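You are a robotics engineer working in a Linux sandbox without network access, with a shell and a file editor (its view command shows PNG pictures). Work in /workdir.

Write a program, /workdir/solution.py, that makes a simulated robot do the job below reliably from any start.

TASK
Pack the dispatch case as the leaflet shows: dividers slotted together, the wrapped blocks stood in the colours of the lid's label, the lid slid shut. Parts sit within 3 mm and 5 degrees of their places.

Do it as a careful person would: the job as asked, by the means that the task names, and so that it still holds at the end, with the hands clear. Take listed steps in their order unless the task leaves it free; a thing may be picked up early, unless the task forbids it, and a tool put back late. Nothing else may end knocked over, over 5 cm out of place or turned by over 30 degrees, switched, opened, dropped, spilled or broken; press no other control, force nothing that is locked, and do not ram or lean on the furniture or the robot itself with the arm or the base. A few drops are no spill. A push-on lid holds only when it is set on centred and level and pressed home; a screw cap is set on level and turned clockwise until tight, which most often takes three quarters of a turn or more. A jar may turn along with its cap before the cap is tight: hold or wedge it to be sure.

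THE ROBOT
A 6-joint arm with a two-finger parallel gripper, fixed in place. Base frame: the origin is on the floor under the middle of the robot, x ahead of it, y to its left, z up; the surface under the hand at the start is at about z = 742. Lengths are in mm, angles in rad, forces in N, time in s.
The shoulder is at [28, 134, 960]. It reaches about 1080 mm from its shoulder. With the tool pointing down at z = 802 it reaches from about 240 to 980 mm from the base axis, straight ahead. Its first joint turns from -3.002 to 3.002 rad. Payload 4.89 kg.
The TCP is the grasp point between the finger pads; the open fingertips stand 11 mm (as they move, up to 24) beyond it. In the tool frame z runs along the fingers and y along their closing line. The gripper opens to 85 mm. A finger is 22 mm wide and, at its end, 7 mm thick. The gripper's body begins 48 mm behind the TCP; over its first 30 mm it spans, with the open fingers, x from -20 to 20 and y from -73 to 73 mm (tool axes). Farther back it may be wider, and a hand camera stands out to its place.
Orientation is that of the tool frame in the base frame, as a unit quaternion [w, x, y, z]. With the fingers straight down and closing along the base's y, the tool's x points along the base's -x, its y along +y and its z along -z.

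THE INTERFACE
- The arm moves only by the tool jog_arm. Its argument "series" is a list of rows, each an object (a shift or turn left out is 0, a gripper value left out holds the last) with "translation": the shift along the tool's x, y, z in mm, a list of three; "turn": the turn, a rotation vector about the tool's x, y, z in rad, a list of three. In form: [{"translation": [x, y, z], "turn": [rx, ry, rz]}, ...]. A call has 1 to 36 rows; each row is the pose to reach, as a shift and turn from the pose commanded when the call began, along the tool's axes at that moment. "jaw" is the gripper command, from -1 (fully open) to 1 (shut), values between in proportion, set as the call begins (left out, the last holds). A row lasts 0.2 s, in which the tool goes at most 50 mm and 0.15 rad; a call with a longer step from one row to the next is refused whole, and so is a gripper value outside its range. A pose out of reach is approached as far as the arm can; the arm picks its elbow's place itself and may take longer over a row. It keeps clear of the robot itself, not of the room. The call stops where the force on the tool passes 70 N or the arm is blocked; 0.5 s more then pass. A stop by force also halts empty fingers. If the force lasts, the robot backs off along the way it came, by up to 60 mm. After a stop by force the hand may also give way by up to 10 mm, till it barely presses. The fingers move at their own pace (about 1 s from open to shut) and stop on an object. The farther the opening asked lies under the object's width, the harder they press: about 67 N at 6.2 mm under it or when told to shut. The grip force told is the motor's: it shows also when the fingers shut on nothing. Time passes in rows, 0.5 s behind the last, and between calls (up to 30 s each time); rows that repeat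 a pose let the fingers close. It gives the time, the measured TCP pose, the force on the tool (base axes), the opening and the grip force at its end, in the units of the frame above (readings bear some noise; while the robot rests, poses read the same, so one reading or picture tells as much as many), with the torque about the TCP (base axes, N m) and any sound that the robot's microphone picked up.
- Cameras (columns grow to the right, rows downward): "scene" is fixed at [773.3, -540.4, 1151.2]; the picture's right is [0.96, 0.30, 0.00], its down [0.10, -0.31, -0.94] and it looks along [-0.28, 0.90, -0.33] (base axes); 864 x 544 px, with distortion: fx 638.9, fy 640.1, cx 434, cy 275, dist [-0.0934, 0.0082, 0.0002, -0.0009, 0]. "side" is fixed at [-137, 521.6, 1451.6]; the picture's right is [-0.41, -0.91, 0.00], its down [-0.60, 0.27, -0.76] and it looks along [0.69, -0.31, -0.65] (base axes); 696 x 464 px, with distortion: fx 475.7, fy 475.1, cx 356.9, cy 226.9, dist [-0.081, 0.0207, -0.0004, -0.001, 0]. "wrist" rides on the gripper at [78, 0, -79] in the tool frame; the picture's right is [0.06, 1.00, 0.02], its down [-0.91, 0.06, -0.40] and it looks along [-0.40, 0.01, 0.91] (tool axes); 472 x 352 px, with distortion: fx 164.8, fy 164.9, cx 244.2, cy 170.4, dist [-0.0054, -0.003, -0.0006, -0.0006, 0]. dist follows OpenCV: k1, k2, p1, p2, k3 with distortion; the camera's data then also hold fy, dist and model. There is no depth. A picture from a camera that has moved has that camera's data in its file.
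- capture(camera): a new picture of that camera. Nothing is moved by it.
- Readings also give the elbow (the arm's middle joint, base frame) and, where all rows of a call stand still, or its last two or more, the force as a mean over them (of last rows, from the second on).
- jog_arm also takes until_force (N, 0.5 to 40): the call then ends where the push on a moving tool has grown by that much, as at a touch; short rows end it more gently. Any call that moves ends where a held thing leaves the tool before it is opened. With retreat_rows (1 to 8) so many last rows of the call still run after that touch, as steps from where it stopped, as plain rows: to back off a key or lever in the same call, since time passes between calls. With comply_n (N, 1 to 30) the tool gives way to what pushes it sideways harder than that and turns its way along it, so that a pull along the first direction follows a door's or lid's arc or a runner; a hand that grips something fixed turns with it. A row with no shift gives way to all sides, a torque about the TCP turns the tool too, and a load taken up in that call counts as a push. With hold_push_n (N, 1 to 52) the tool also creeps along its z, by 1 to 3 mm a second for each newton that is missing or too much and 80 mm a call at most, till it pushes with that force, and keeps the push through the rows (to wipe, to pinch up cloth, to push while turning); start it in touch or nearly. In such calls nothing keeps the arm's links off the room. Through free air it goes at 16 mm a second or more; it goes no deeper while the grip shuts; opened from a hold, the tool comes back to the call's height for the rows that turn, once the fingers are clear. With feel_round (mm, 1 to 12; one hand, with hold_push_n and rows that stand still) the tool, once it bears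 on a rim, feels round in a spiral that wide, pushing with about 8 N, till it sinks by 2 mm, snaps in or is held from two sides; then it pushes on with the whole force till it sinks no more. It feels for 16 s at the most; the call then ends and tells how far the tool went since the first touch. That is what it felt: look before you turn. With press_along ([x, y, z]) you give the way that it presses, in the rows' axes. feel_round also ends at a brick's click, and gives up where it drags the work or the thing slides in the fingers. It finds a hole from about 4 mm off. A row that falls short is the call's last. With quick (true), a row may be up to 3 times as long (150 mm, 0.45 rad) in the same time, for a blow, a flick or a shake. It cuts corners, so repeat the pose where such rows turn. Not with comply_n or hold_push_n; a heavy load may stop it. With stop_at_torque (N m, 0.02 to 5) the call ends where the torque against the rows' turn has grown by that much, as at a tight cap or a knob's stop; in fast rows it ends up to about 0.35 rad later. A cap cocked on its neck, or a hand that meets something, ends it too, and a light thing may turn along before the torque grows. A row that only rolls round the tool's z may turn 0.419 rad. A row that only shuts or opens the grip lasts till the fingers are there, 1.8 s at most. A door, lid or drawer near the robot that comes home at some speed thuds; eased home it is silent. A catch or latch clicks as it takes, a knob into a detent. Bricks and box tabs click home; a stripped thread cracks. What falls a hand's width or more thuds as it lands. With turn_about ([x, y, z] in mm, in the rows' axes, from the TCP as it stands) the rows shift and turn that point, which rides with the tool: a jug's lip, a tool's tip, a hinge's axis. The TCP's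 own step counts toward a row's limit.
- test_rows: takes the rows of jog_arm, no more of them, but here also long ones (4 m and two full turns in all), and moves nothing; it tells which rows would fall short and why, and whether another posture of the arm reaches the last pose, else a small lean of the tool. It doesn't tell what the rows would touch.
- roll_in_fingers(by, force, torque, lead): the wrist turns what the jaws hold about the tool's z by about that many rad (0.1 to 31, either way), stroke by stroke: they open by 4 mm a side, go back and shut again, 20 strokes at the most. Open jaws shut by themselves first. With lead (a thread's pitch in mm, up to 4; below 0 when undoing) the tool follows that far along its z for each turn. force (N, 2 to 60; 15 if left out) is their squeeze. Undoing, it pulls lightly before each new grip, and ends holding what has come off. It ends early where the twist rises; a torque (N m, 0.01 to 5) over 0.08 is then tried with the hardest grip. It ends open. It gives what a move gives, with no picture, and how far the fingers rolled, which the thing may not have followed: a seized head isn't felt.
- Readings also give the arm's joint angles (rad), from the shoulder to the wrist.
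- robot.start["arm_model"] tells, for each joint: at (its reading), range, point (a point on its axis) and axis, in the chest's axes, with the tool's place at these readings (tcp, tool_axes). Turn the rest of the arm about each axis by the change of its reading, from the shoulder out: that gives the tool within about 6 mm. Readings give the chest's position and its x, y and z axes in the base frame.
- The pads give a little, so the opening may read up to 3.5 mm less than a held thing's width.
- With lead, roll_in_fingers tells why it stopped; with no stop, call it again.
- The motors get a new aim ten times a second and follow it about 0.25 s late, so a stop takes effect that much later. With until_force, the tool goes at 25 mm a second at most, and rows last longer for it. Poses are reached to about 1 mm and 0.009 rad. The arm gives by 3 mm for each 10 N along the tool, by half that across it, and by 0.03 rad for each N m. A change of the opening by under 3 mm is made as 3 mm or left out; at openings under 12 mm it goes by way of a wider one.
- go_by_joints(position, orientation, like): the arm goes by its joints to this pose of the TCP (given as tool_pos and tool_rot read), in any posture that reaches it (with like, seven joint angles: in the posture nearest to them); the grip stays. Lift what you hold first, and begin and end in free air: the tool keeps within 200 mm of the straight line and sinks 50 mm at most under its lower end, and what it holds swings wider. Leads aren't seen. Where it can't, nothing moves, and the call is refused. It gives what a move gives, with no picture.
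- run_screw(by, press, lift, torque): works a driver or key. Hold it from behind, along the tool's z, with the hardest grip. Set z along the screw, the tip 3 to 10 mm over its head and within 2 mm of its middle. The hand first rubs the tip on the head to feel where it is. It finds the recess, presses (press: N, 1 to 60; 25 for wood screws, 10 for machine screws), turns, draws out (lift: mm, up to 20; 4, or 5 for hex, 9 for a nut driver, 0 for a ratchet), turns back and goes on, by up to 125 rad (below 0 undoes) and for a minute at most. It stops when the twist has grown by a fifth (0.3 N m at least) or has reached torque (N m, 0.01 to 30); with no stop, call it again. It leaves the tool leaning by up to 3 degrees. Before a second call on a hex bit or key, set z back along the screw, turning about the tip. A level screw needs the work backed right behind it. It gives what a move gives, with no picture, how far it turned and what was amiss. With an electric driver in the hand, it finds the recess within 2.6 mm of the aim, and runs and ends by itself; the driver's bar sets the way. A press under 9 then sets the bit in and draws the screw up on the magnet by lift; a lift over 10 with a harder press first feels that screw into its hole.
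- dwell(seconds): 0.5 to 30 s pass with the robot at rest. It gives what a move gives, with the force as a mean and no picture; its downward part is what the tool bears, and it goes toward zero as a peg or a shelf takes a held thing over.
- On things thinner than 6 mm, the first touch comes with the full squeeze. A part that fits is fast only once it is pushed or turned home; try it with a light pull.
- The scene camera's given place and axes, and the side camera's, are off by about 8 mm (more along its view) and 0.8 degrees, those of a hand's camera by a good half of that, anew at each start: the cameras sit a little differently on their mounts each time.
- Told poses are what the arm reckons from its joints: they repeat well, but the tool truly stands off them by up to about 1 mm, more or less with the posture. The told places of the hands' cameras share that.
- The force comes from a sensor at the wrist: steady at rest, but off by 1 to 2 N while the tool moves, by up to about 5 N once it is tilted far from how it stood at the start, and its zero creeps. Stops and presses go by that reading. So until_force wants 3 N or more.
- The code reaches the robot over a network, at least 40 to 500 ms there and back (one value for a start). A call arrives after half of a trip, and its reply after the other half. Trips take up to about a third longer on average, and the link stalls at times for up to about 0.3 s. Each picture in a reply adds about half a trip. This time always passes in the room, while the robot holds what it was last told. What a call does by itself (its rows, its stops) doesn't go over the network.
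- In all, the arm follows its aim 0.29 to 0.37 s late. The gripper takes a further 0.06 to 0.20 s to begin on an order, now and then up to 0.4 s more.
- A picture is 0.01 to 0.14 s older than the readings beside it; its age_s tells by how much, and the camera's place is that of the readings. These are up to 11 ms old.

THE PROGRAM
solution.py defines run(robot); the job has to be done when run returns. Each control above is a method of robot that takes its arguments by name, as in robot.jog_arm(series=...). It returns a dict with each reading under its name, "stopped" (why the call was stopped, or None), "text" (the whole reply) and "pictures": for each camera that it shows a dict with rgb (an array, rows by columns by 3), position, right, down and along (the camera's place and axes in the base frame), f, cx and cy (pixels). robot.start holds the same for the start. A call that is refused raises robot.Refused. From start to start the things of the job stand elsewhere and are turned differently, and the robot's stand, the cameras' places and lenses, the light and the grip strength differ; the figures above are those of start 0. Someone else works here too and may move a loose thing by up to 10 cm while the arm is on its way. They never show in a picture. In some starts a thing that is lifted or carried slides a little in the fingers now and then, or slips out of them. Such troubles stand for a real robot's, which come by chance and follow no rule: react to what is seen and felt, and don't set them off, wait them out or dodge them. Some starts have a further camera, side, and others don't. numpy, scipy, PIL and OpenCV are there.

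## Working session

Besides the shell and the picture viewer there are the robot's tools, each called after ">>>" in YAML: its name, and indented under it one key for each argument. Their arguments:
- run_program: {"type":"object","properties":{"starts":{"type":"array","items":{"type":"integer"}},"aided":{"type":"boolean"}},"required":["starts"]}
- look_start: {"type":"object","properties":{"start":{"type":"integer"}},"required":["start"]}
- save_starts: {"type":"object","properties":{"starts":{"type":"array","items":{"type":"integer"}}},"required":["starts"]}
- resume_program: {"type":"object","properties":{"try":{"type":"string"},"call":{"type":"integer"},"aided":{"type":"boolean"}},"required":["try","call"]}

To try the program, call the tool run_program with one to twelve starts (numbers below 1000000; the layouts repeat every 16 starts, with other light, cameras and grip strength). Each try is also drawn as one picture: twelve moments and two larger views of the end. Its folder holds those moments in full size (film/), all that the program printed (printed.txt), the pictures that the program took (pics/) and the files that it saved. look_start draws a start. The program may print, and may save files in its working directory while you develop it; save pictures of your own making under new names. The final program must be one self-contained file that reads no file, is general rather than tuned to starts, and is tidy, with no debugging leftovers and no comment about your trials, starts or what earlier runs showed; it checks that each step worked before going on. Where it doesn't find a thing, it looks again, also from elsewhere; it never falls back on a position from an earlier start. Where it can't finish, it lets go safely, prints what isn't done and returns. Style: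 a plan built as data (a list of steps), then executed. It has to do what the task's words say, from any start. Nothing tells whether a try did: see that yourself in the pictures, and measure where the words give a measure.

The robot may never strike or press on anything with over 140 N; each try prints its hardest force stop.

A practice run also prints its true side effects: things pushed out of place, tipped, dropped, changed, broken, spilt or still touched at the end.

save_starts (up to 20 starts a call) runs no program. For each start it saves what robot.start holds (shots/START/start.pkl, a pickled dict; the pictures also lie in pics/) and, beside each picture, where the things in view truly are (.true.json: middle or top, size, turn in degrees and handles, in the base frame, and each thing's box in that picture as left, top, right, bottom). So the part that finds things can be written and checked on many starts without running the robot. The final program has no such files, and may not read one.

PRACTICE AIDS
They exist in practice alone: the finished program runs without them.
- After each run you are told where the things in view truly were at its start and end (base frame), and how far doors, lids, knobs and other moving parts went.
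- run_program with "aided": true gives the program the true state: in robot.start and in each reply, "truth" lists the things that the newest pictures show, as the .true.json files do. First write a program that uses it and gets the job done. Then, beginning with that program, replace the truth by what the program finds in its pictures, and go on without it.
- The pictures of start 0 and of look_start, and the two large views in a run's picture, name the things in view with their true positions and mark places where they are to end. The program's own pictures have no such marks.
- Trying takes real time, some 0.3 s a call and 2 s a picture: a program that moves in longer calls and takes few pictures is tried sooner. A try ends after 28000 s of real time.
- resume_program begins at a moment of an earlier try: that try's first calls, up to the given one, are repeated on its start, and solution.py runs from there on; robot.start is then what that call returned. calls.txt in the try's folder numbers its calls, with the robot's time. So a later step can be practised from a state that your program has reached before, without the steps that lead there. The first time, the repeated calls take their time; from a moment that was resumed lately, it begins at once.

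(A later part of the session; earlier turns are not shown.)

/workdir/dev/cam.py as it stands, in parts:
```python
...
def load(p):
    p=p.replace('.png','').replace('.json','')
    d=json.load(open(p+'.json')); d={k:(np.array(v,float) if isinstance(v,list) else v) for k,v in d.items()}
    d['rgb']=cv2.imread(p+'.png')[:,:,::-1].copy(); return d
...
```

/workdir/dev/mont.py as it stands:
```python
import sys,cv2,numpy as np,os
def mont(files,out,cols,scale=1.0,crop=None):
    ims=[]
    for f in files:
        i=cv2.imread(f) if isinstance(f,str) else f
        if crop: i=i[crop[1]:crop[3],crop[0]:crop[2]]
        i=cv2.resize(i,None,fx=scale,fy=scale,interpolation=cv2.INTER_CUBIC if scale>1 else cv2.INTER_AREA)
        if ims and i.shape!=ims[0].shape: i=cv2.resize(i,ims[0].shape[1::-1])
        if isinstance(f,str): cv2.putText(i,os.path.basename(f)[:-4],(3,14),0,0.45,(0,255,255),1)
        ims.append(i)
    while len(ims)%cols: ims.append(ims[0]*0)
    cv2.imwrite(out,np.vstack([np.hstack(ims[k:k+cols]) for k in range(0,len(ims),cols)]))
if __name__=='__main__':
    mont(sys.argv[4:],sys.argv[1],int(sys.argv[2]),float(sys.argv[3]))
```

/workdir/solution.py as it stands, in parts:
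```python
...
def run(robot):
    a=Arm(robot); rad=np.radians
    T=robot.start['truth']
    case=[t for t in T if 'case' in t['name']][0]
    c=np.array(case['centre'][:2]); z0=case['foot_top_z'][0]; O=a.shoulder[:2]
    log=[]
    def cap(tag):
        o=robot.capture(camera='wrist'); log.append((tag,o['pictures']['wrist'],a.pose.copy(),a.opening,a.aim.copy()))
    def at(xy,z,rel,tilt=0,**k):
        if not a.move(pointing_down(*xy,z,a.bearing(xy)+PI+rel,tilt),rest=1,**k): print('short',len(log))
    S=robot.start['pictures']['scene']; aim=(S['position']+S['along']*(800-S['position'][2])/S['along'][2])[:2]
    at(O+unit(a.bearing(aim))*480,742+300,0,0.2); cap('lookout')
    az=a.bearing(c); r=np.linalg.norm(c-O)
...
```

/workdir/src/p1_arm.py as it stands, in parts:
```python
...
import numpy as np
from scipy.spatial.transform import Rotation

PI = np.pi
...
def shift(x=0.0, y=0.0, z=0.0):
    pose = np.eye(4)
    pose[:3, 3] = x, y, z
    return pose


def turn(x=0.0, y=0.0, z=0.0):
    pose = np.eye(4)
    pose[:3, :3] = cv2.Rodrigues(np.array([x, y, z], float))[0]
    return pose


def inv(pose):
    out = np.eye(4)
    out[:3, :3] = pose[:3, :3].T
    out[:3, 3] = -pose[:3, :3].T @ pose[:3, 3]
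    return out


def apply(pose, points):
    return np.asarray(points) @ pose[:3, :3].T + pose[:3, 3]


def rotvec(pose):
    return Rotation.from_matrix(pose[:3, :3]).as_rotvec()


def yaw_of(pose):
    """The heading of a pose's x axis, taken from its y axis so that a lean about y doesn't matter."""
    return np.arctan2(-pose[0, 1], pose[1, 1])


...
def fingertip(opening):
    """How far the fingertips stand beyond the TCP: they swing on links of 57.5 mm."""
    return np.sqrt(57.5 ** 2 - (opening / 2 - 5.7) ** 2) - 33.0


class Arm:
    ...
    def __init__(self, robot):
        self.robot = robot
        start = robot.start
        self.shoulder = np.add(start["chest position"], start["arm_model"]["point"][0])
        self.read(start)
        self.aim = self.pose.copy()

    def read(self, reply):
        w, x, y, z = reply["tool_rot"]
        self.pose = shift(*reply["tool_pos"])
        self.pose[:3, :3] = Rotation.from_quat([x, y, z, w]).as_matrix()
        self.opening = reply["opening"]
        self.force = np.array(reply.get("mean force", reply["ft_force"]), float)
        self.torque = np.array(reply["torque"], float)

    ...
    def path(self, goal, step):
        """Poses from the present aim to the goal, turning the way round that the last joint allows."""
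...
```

```bash
cd /workdir; F=($(ls runs/007_start6/pics/*wrist.png)); python3 dev/mont.py dev/c.png 4 1 ${F[1]} ${F[2]} ${F[4]} ${F[6]} ${F[7]} ${F[9]} ${F[11]} ${F[13]} ${F[15]} ${F[16]} ${F[19]} ${F[20]}
```

```text
(no output)
```

View /workdir/dev/c.png

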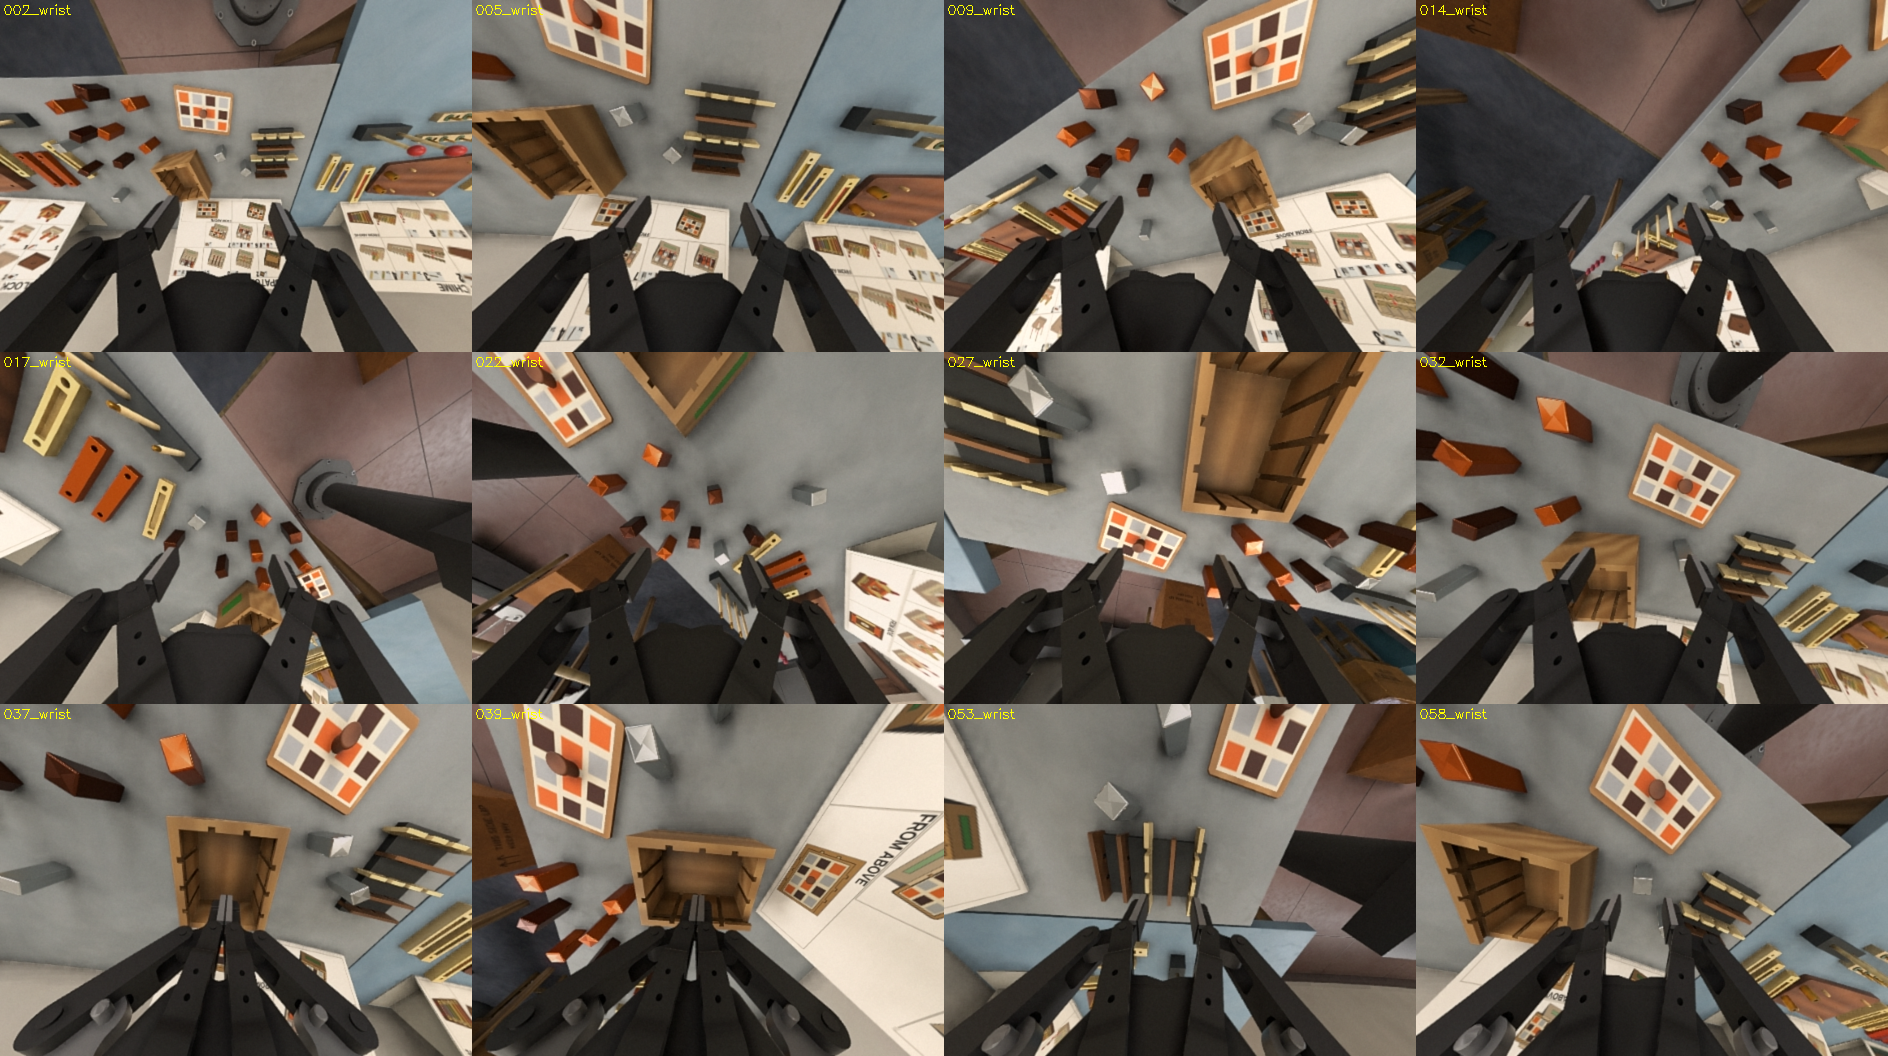

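```bash
cd /workdir; cat > src/p2_shapes.py <<'E'

# ---------------------------------------------------------------- the parts
# Nominal sizes; all parts share one scale, which is measured. A part's origin is under its middle.
# The case's x axis points to the end where the lid enters; its green stripe is on the -y side.

PITCH, BOARD = 35.0, 6.0
CASE_X, CASE_Y, WALL = 77.5, 60.0, 10.5
FLOOR, SILL, LIP, RIM = 8.0, 68.8, 76.3, 81.3
GROOVE_HALF, GROOVE_DEPTH = 3.6, 4.8
DIVIDER_HALF = {"long": 70.7, "short": 53.2}
DIVIDER_TOP = 33.0
BLOCK_SIDE, BLOCK_TOP = 25.0, 58.0
LID_X, LID_Y = 72.0, 53.2
LABEL_PITCH, LABEL_CELL = np.array([33.0, 29.0]), np.array([11.9, 10.9])
KNOB_WIDTH, KNOB_TOP = 20.0, 28.0
COLUMNS, ROWS = (-1.5, -0.5, 0.5, 1.5), (1, 0, -1)


class Shape:
    """Points along a part's edges, each with its edge's direction, and the boxes that can hide them."""

    def __init__(self, edges, boxes, top):
        points, directions = [], []
        for a, b in np.array(edges, float):
            length = np.linalg.norm(b - a)
            count = max(1, int((length - 1.5) / 2.5))
            along = (np.arange(count) - (count - 1) / 2) * 2.5
            points.append((a + b) / 2 + np.outer(along, (b - a) / length))
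            directions.append(np.tile((b - a) / length, (count, 1)))
        self.points, self.directions = np.vstack(points), np.vstack(directions)
        self.boxes = np.sort(np.array(boxes, float), axis=1)
        self.top = top


def rectangle(x0, x1, y0, y1, z):
    corners = [(x0, y0, z), (x1, y0, z), (x1, y1, z), (x0, y1, z)]
    return [(corners[k - 1], corners[k]) for k in range(4)]


def uprights(x, y, z0, z1):
    return [((a, b, z0), (a, b, z1)) for a in (-x, x) for b in (-y, y)]


def box_shape(x, y, top):
    edges = rectangle(-x, x, -y, y, top) + rectangle(-x, x, -y, y, 0) + uprights(x, y, 0, top)
    return Shape(edges, [((-x, -y, 0), (x, y, top))], top)


def grooved_line(half, across, grooves):
    """The inner edge of a wall seen from above, as points (along the wall, across it)."""
    deep = across + np.sign(across) * GROOVE_DEPTH
    line = [(-half, across)]
    for a, b in ((g * PITCH - GROOVE_HALF, g * PITCH + GROOVE_HALF) for g in grooves):
        line += [(a, across), (a, deep), (b, deep), (b, across)]
    return line + [(half, across)]


def case_shape():
    x, y = CASE_X - WALL, CASE_Y - WALL
    lines = [[(b, a, z) for a, b in grooved_line(y, side * x, (-0.5, 0.5))] for side, z in ((-1, RIM), (1, SILL))]
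    lines += [[(CASE_X, -y, SILL), (CASE_X, y, SILL)], [(-CASE_X, -CASE_Y, RIM), (-CASE_X, CASE_Y, RIM)]]
    boxes = [((-CASE_X, -CASE_Y, 0), (-x, CASE_Y, RIM)), ((x, -CASE_Y, 0), (CASE_X, CASE_Y, SILL)),
             ((-CASE_X, -CASE_Y, 0), (CASE_X, CASE_Y, FLOOR))]
    for side in (-1, 1):
        line = grooved_line(x, side * y, (-1, 0, 1))[:-1]
        line += [(CASE_X, side * y), (CASE_X, side * CASE_Y), (-CASE_X, side * CASE_Y)]
        lines.append([(a, b, RIM) for a, b in line])
        boxes.append(((-CASE_X, side * y, 0), (CASE_X, side * CASE_Y, RIM)))
    edges = [pair for line in lines for pair in zip(line, line[1:])]
    return Shape(edges + uprights(CASE_X, CASE_Y, 0, RIM), boxes, RIM)


def long_divider_shape():
    x, y = DIVIDER_HALF["long"], BOARD / 2
    ends = [-x] + [g * PITCH + side * 5.2 for g in (-1, 0, 1) for side in (-1, 1)] + [x]
    edges = [e for a, b in zip(ends[::2], ends[1::2]) for e in rectangle(a, b, -y, y, DIVIDER_TOP)]
    return Shape(edges + uprights(x, y, 2, DIVIDER_TOP), [((-x, -y, 0), (x, y, DIVIDER_TOP))], DIVIDER_TOP)


def short_divider_shape():
    x, y = DIVIDER_HALF["short"], BOARD / 2
    edges = rectangle(1 - x, x - 1, -y, y, DIVIDER_TOP) + uprights(x, y, 0, DIVIDER_TOP - 2)
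    return Shape(edges, [((-x, -y, 0), (x, y, DIVIDER_TOP))], DIVIDER_TOP)


def lid_shape():
    (px, py), (cx, cy), r = LABEL_PITCH, LABEL_CELL, KNOB_WIDTH / 2 + 2
    edges = rectangle(-LID_X, LID_X, -LID_Y, LID_Y, BOARD) + rectangle(-2 * px, 2 * px, -1.5 * py, 1.5 * py, BOARD)
    for i, j in product(COLUMNS, ROWS):
        edges += rectangle(i * px - cx, i * px + cx, j * py - cy, j * py + cy, BOARD)
    return Shape(edges, [((-LID_X, -LID_Y, 0), (LID_X, LID_Y, BOARD)), ((-r, -r, 0), (r, r, KNOB_TOP))], BOARD)


SHAPES = {
    "case": case_shape(), "lid": lid_shape(), "long": long_divider_shape(), "short": short_divider_shape(),
    "block": box_shape(BLOCK_SIDE / 2, BLOCK_SIDE / 2, BLOCK_TOP),
}


@dataclass(eq=False)
class Thing:
    kind: str
    pose: np.ndarray
    scale: float = 1.0
    score: float = 0.0
    colour: str = ""

    @property
    def shape(self):
        return SHAPES[self.kind]

    @property
    def xy(self):
        return self.pose[:2, 3]

    def at(self, x=0.0, y=0.0, z=0.0):
        """The pose of a point of the thing, given in nominal sizes."""
        return self.pose @ shift(x * self.scale, y * self.scale, z * self.scale)

    def points(self, nominal):
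        return apply(self.pose, np.asarray(nominal, float) * self.scale)

    def hides(self, eye, points, margin=-0.3):
        """Which of the points the thing covers, seen from `eye`."""
        eye, points = (apply(inv(self.pose), p) / self.scale for p in (eye, points))
        boxes = self.shape.boxes + np.array([[-margin], [margin]])
        hits = (boxes[:, :, None] - eye) / (points - eye + 1e-9)
        enter, leave = hits.min(1).max(2), hits.max(1).min(2)
        return ((enter < leave) & (enter < 1) & (leave > 0)).any(0)

E
cat > src/p3_vision.py <<'E'

# ---------------------------------------------------------------- pictures

def hand_hulls(opening):
    """The hand as convex solids in the tool frame, each given by its corners."""
    half, tip = opening / 2, fingertip(opening)
    sections = [[(11, half, tip), (11, half + 7, tip), (8, half + 14, tip - 8), (11, half, tip - 46),
                 (8, half + 15, tip - 46)],
                [(14, half, tip - 40), (14, half + 35, tip - 46), (14, 72, -62), (14, 75, -85), (20, 4, -85),
                 (20, half, tip - 60)],
                [(20, 0, -48), (20, 20, -48), (38, 0, -85), (38, 45, -85)]]
    return [np.array([(a * x, b * y, z) for x, y, z in section for a in (-1, 1)])
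            for section in sections for b in (-1, 1)]


class View:
    """A picture of the hand camera. `mount` corrects the camera's told pose and is shared by all views."""

    def __init__(self, picture, tool, opening, mount):
        self.told = shift(*picture["position"])
        axes = np.array([picture["right"], picture["down"], picture["along"]]).T
        self.told[:3, :3] = Rotation.from_matrix(axes).as_matrix()
        self.tool, self.mount = tool, mount
        self.focal = np.array([picture["f"], picture.get("fy", picture["f"])])
        self.centre = np.array([picture["cx"], picture["cy"]])
        self.dist = np.array(picture.get("dist", np.zeros(5)), float)
        self.rgb = np.asarray(picture["rgb"], np.float32)
        self.covers = []
        hand = np.zeros(self.rgb.shape[:2], np.uint8)
        for hull in hand_hulls(opening):
            local = apply(inv(self.pose) @ tool, hull)
            corners = local[:, :2] / np.maximum(local[:, 2:], 3.0) * self.focal + self.centre
            cv2.fillConvexPoly(hand, cv2.convexHull(corners.round().astype(np.int32)), 1)
        self.free = cv2.dilate(hand, np.ones((7, 7), np.uint8)) == 0
        self.free[:3] = self.free[-3:] = self.free[:, :3] = self.free[:, -3:] = False

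    @property
    def pose(self):
        return self.told @ self.mount

    def pixels(self, local):
        """Where points given in the camera's frame fall in the picture."""
        depth = np.maximum(local[..., 2], np.hypot(local[..., 0], local[..., 1]) / 2.6 + 1e-6)
        x, y = local[..., 0] / depth, local[..., 1] / depth
        k1, k2, p1, p2, k3 = self.dist
        r2 = x * x + y * y
        radial = 1 + r2 * (k1 + r2 * (k2 + r2 * k3))
        u = x * radial + 2 * p1 * x * y + p2 * (r2 + 2 * x * x)
        v = y * radial + 2 * p2 * x * y + p1 * (r2 + 2 * y * y)
        return np.stack([u, v], -1) * self.focal + self.centre

    def shows(self, local):
        """Pixels of points in the camera's frame, and which of them are in the picture and clear of the hand."""
        uv = self.pixels(local)
        rows, columns = self.free.shape
        seen = self.free[np.clip(uv[..., 1] + 0.5, 0, rows - 1).astype(int),
                         np.clip(uv[..., 0] + 0.5, 0, columns - 1).astype(int)]
        return uv, seen & (np.hypot(local[..., 0], local[..., 1]) < 1.7 * local[..., 2])

    def colours(self, points):
        """The colours at points in the base frame (an array of rows by columns), and which points are seen."""
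        uv, seen = self.shows(apply(inv(self.pose), points))
        return cv2.remap(self.rgb, uv.astype(np.float32), None, cv2.INTER_LINEAR, None, cv2.BORDER_REPLICATE), seen

    def edges_near(self, uv, normals, reach):
        """For each pixel the offset along its normal to the likeliest edge within reach, and that edge's contrast."""
        steps = np.arange(-reach - 1, reach + 1.01, 0.5)
        at = uv[:, None] + normals[:, None] * steps[:, None]
        profile = np.stack([map_coordinates(self.rgb[..., c], [at[..., 1], at[..., 0]], order=3, prefilter=False,
                                            mode="nearest") for c in range(3)], -1)
        slope = np.linalg.norm(profile[:, 2:] - profile[:, :-2], axis=2)
        before, here, after = slope[:, :-2], slope[:, 1:-1], slope[:, 2:]
        offsets = steps[2:-2] + 0.25 * (after - before) / np.maximum(2 * here - before - after, 1e-6)
        contrast = here / (1.5 + 0.025 * profile[:, 2:-2].mean(2)) * ((here >= before) & (here > after))
        best = (contrast / (contrast + 3) * np.exp(-0.5 * (steps[2:-2] / reach) ** 2)).argmax(1)
        rows = np.arange(len(uv))
        return np.clip(offsets[rows, best], -reach, reach), contrast[rows, best]


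# ---------------------------------------------------------------- fitting shapes to pictures

class Match:
    """The edges found in one view near those that a thing would show."""

    def __init__(self, view, thing, camera, reach):
        points = thing.points(thing.shape.points)
        local = apply(inv(camera), points)
        uv, seen = view.shows(local)
        along = view.pixels(local + thing.shape.directions @ (inv(camera) @ thing.pose)[:3, :3].T) - uv
        length = np.linalg.norm(along, axis=1)
        seen &= ~thing.hides(camera[:3, 3], points) & (length > 0.1)
        for cover in view.covers:
            if cover.kind != thing.kind:
                seen &= ~cover.hides(camera[:3, 3], points, 2.0)
        self.view, self.nominal = view, thing.shape.points[seen]
        self.normals = along[seen, ::-1] * (1, -1) / length[seen, None]
        self.offsets, contrast = view.edges_near(uv[seen], self.normals, reach)
        self.found = uv[seen] + self.normals * self.offsets[:, None]
        self.share = np.minimum(1.0, length[seen] / 0.6)
        self.weights = self.share * contrast ** 2 / (contrast ** 2 + 1)

    def misses(self, thing, camera):
        uv = self.view.pixels(apply(inv(camera) @ thing.pose, self.nominal * thing.scale))
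        return ((uv - self.found) * self.normals).sum(1)


def fit(views, arrange, spread, reaches):
    """Finds the parameters with which things best lie on the edges in the views.

    `arrange(x)` gives a (thing, camera pose) for each view; `spread` is how far each parameter may be from 0.
    Returns the parameters and the share of the things' edges that the views bear out.
    """
    spread = np.array(spread, float)
    x = np.zeros(len(spread))
    for reach in reaches:
        matches = [Match(view, *placed, reach) for view, placed in zip(views, arrange(x))]
        weights = np.concatenate([m.weights for m in matches])

        def misses(at):
            return np.concatenate([m.misses(*placed) for m, placed in zip(matches, arrange(at))])

        start = misses(x)
        slopes = np.array([(misses(x + d) - start) / 1e-3 for d in np.diag(spread) * 1e-3]).T
        change = np.zeros(len(x))
        for width in reach * np.array([1.0, 0.5, 0.3, 0.25, 0.25]):
            trust = 4 * weights / (1 + ((start + slopes @ change) / width) ** 2)
            normal = slopes.T @ (slopes * trust[:, None]) + np.eye(len(x))
            change = -np.linalg.solve(normal, slopes.T @ (trust * start) + x / spread)
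        x = x + change * spread
    borne = weights * np.exp(-0.5 * (misses(x) / 0.7) ** 2)
    return x, borne.sum() / (sum(m.share.sum() for m in matches) + 5)


def settle(thing, views, spread=(6, 6, 0, 0, 0, 0.15, 0), reaches=(4, 2.5, 1.5), pivot=np.eye(4)):
    """The thing, fitted to the views. `spread` frees its x, y, z, its turns about them at `pivot`, and its scale."""
    spread = np.array(spread, float)
    free = spread > 0

    def placed(x):
        d = np.zeros(7)
        d[free] = x
        pose = thing.pose @ pivot @ shift(*d[:3]) @ turn(*d[3:6]) @ inv(pivot)
        return replace(thing, pose=pose, scale=thing.scale + d[6])

    cameras = [view.pose for view in views]
    x, score = fit(views, lambda x: product([placed(x)], cameras), spread[free], reaches)
    return replace(placed(x), score=score)


def calibrate(mount, sightings, reaches):
    """Fits the camera's mount, the bench's height, the scale and the things' places to (thing, view) pairs."""
    things = list({id(thing): thing for thing, _ in sightings}.values())

    def mounted(x):
        return mount @ shift(*x[:3]) @ turn(*x[3:6])

    def placed(x):
        return [replace(thing, pose=thing.pose @ shift(a, b, x[6]) @ turn(z=c), scale=thing.scale + x[7])
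                for thing, (a, b, c) in zip(things, x[8:].reshape(-1, 3))]

    def arrange(x):
        moved, correction = placed(x), mounted(x)
        return [(moved[things.index(thing)], view.told @ correction) for thing, view in sightings]

    spread = [2, 2, 2, 0.01, 0.01, 0.01, 10, 0.03] + [10, 10, 0.05] * len(things)
    x, score = fit([view for _, view in sightings], arrange, spread, reaches)
    for thing, moved in zip(things, placed(x)):
        thing.pose, thing.scale = moved.pose, moved.scale
    mount[:] = mounted(x)
    return score


def plane_grid(middle, radius, z, cell):
    ticks = np.arange(-int(radius / cell), int(radius / cell) + 1) * cell
    x, y = np.meshgrid(middle[0] + ticks, middle[1] + ticks)
    return np.dstack([x, y, np.full_like(x, z)])


def edge_field(views, grid):
    """The edges that the views agree on in a level plane, as complex numbers of twice the edge normal's angle."""
    total, count = np.zeros(grid.shape[:2], np.complex64), np.zeros(grid.shape[:2], np.float32)
    for view in views:
        colours, seen = view.colours(grid)
        seen = cv2.erode(seen.astype(np.uint8), np.ones((3, 3), np.uint8))
        way = grid - view.pose[:3, 3]
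        weight = seen * np.minimum(1.0, 300 ** 2 * np.abs(way[..., 2]) / np.linalg.norm(way, axis=2) ** 3)
        tones = cv2.GaussianBlur(np.log(colours + 30), (0, 0), 0.6)
        dx, dy = cv2.Scharr(tones, -1, 1, 0) / 32, cv2.Scharr(tones, -1, 0, 1) / 32
        energy = cv2.dilate((dx * dx + dy * dy).sum(2), np.ones((3, 3), np.uint8))
        total += weight * ((dx + 1j * dy) ** 2).sum(2) / (energy + 0.035 ** 2)
        count += weight
    return total / np.maximum(count + 0.1, 0.3)


def candidates(kind, views, middle, radius, z, scale, count, cell=2.0, period=PI, apart=15.0):
    """The places within `radius` of `middle` where the top face of a thing standing at height z fits best."""
    shape = SHAPES[kind]
    on_top = np.isclose(shape.points[:, 2], shape.top)
    points = shape.points[on_top] @ (1, 1j, 0) * scale / cell
    normals = -(shape.directions[on_top] @ (1, 1j, 0)) ** 2
    size = int(np.abs(points).max()) + 2
    grid = plane_grid(middle, radius + size * cell, z + shape.top * scale, cell)
    edges = edge_field(views, grid)
    planes = [np.ascontiguousarray(part, np.float32) for part in (edges.real, edges.imag)]
    best, best_yaw = np.full(edges.shape, -1.0, np.float32), np.zeros(edges.shape)
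    for yaw in np.linspace(0, period, int(period * size / 1.6), endpoint=False):
        at = points * np.exp(1j * yaw) + size * (1 + 1j)
        kernel = np.zeros((2 * size + 1,) * 2, complex)
        np.add.at(kernel, (at.imag.round().astype(int), at.real.round().astype(int)), normals * np.exp(2j * yaw))
        score = sum(cv2.filter2D(plane, -1, np.float32(part / len(points)), borderType=cv2.BORDER_CONSTANT)
                    for plane, part in zip(planes, (kernel.real, kernel.imag)))
        best_yaw[score > best] = yaw
        best = np.maximum(best, score)
    best[np.linalg.norm(grid[..., :2] - middle, axis=2) > radius] = -1
    found = []
    while len(found) < count and best.max() > 0.05:
        at = np.unravel_index(best.argmax(), best.shape)
        found.append(Thing(kind, shift(*grid[at][:2], z) @ turn(z=best_yaw[at]), scale, float(best[at])))
        cv2.circle(best, (int(at[1]), int(at[0])), int(apart / cell), -1, -1)
    return found

E
sed -i 's/^from scipy.spatial.transform import Rotation/from scipy.ndimage import map_coordinates\nfrom scipy.spatial.transform import Rotation/' src/p1_arm.py
cat > dev/lib.py <<'E'
import glob,sys,time,pickle
sys.path.insert(0,'/workdir/dev')
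for f in sorted(glob.glob('/workdir/src/p*.py')): exec(compile(open(f).read(),f,'exec'))
from mont import mont
np.set_printoptions(precision=2,suppress=True,linewidth=200)
def draw(view,things,k=2,mask=True):
    im=cv2.resize(view.rgb[...,::-1].astype('u1'),None,fx=k,fy=k,interpolation=cv2.INTER_CUBIC)
    if mask:
        m=cv2.resize(view.free.astype('u1'),None,fx=k,fy=k); cv2.drawContours(im,cv2.findContours(m,cv2.RETR_LIST,1)[0],-1,(255,0,0),1)
    for t in things:
        P=t.points(t.shape.points); uv,s=view.shows(apply(inv(view.pose),P)); s&=~t.hides(view.pose[:3,3],P)
        for u in ((uv[s]+.5)*k-.5).round().astype(int): cv2.circle(im,tuple(map(int,u)),0 if k<3 else 1,(0,255,0),-1)
    return im
def desc(t): return f"{t.kind} {t.colour} {t.pose[:3,3]} yaw {np.degrees(yaw_of(t.pose)):.1f} s {t.scale:.3f} sc {t.score:.2f}"
E
cat > dev/t1.py <<'E'
from lib import *
out={}
for s in (0,1,3,6,7,8,10,13):
    T,log=pickle.load(open(f'/workdir/runs/007_start{s}/data.pkl','rb'))
    mount=np.eye(4); V=[View(p,tool,op,mount) for tag,p,tool,op,aim in log]
    t0=time.time()
    v=V[0]
    cs=candidates('lid',[v],v.pose[:2,3],450,742,1.0,3,cell=3)
    cs=[(c.score,settle(c,[v],(8,8,15,0,0,.1,0))) for c in cs]
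    print(s,[(round(a,2),round(b.score,2)) for a,b in cs],round(time.time()-t0,1))
    lid=max((c for _,c in cs),key=lambda c:c.score)
    tc=[t for t in T if 'case' in t['name']][0]
    sc=calibrate(mount,[(lid,v) for v in V[:14]],(10,8,6,4,2.5,1.5))
    print('  ',desc(lid),round(sc,2),'mount',mount[:3,3],rotvec(mount)*1000,'true z',tc['foot_top_z'],round(tc['size'][0]/155,3),round(time.time()-t0,1))
    cs=candidates('case',V[:14],lid.xy,350,lid.pose[2,3],lid.scale,3,cell=3,period=2*PI)
    cs=[(c.score,settle(replace(c,pose=c.pose@turn(z=a)),V[:14])) for c in cs for a in (0,PI)]
    print('  ',[(round(a,2),round(float(b.score),2)) for a,b in cs],round(time.time()-t0,1))
    case=max((c for _,c in cs),key=lambda c:c.score)
    sc=calibrate(mount,[(t,v) for v in V[:14] for t in (lid,case)],(2.5,1.5,1.5))
    print('  ',desc(case),round(sc,2),'mount',mount[:3,3],rotvec(mount)*1000,tc['centre'],tc['yaw'],'rim-touch',round(case.at(z=RIM)[2,3]-(log[16][2][2,3]-24),2))
    out[s]=(mount,lid.pose,case.pose,case.scale)
    if s==6: mont([draw(V[k],[lid,case]) for k in (3,11,14,15)],'a.png',2)
pickle.dump(out,open('cal.pkl','wb'))
E
cd dev; python3 t1.py
```

```text
0 [(0.41, np.float64(0.89)), (0.29, np.float64(0.67)), (0.27, np.float64(0.61))] 1.1
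   lid  [429.53 371.63 743.2 ] yaw 136.2 s 0.967 sc 0.89 0.93 mount [-0.16 -2.41 -0.61] [-2.67  2.16 -8.57] true z [742.0, 821.0] 0.968 1.4
   [(0.46, 0.86), (0.46, 0.67), (0.28, 0.46), (0.28, 0.43), (0.28, 0.43), (0.28, 0.43)] 3.0
   case  [571.69 420.83 742.61] yaw -37.1 s 0.967 sc 0.86 0.91 mount [-0.3  -2.58 -0.04] [-2.15  2.58 -8.58] [572.0, 422.0, 782.0] -37.0 rim-touch 0.36
1 [(0.46, np.float64(0.81)), (0.31, np.float64(0.62)), (0.27, np.float64(0.62))] 1.0
   lid  [146.24 467.78 749.85] yaw 170.6 s 0.959 sc 0.81 0.91 mount [ 4.28 -0.72 -1.87] [-9.3  -0.38  5.52] true z [749.0, 828.0] 0.961 1.5
   [(0.56, 0.85), (0.56, 0.67), (0.31, 0.48), (0.31, 0.47), (0.3, 0.52), (0.3, 0.53)] 4.1
   case  [162.94 666.82 749.19] yaw -172.9 s 0.960 sc 0.85 0.89 mount [ 4.21 -0.87 -1.12] [-8.69 -0.56  5.47] [163.0, 667.0, 788.0] -173.0 rim-touch 0.11
3 [(0.29, np.float64(0.66)), (0.19, np.float64(0.56)), (0.19, np.float64(0.57))] 1.0
   lid  [307.37 600.17 746.95] yaw 17.5 s 1.026 sc 0.66 0.91 mount [ 1.28 -1.28  4.28] [ 3.86 -7.79 -0.56] true z [747.0, 830.0] 1.026 1.4
   [(0.52, 0.87), (0.52, 0.66), (0.29, 0.44), (0.29, 0.45), (0.29, 0.32), (0.29, 0.31)] 2.9
   case  [338.23 755.38 746.47] yaw 21.6 s 1.026 sc 0.87 0.9 mount [ 1.07 -1.39  4.82] [ 4.49 -7.31 -0.36] [339.0, 756.0, 788.0] 22.0 rim-touch -0.11
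6 [(0.48, np.float64(0.84)), (0.29, np.float64(0.61)), (0.28, np.float64(0.6))] 1.0
   lid  [192.67 451.04 747.01] yaw 171.3 s 0.975 sc 0.84 0.91 mount [ 1.65  1.62 -4.35] [-0.24  1.42  1.42] true z [747.0, 826.0] 0.974 1.5
   [(0.5, 0.83), (0.5, 0.65), (0.35, 0.44), (0.35, 0.44), (0.34, 0.44), (0.34, 0.45)] 3.1
   case  [278.27 640.75 747.12] yaw 101.1 s 0.976 sc 0.83 0.89 mount [ 1.57  1.59 -4.18] [-0.07  1.34  1.47] [277.0, 640.0, 787.0] 101.0 rim-touch -0.03
7 [(0.41, np.float64(0.71)), (0.24, np.float64(0.57)), (0.24, np.float64(0.53))] 1.0
   lid  [464.69 277.56 730.65] yaw 143.8 s 0.980 sc 0.71 0.79 mount [ 7.09  5.12 11.15] [ 2.62  7.23 -9.22] true z [733.0, 812.0] 0.974 1.4
   [(0.5, 0.74), (0.5, 0.58), (0.34, 0.45), (0.34, 0.43), (0.29, 0.44), (0.29, 0.43)] 3.0
   case  [604.68 406.37 733.09] yaw -66.0 s 0.975 sc 0.74 0.85 mount [6.54 5.92 9.78] [ 1.61 10.26 -7.9 ] [605.0, 406.0, 772.0] -66.0 rim-touch 0.38
8 [(0.45, np.float64(0.92)), (0.29, np.float64(0.62)), (0.29, np.float64(0.59))] 1.0
   lid  [413.63 224.06 734.29] yaw 97.4 s 1.028 sc 0.92 0.87 mount [ 7.15 -0.25  2.35] [-1.96  9.36 -2.88] true z [735.0, 818.0] 1.032 1.4
   [(0.52, 0.84), (0.52, 0.63), (0.32, 0.45), (0.32, 0.43), (0.3, 0.46), (0.3, 0.46)] 3.1
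   case  [574.61 198.78 733.72] yaw -78.6 s 1.029 sc 0.84 0.86 mount [ 7.14 -0.37  2.93] [-1.52  9.3  -2.81] [575.0, 199.0, 776.0] -79.0 rim-touch -1.16
10 [(0.31, np.float64(0.63)), (0.21, np.float64(0.39)), (0.2, np.float64(0.38))] 1.1
   lid  [224.24 587.06 737.73] yaw 163.2 s 0.984 sc 0.63 0.89 mount [-1.13  3.22 -1.95] [5.5  7.33 1.04] true z [739.0, 819.0] 0.987 1.5
   [(0.53, 0.88), (0.53, 0.68), (0.33, 0.48), (0.33, 0.45), (0.27, 0.47), (0.27, 0.46)] 3.1
   case  [291.62 716.61 738.04] yaw -2.9 s 0.985 sc 0.88 0.89 mount [-1.24  3.05 -2.28] [4.59 7.29 1.16] [291.0, 717.0, 779.0] -3.0 rim-touch -0.72
13 [(0.36, np.float64(0.75)), (0.24, np.float64(0.59)), (0.22, np.float64(0.57))] 1.0
   lid  [203.21 621.56 737.28] yaw 10.2 s 0.984 sc 0.75 0.92 mount [ 3.26  3.71 -0.11] [  5.35 -11.02  -6.76] true z [736.0, 816.0] 0.987 1.4
   [(0.51, 0.84), (0.51, 0.67), (0.3, 0.33), (0.3, 0.33), (0.28, 0.5), (0.28, 0.47)] 2.9
   case  [228.81 773.12 736.58] yaw -0.6 s 0.984 sc 0.84 0.9 mount [3.07 3.44 0.6 ] [  5.66 -10.41  -6.63] [229.0, 773.0, 776.0] -1.0 rim-touch 1.01
```

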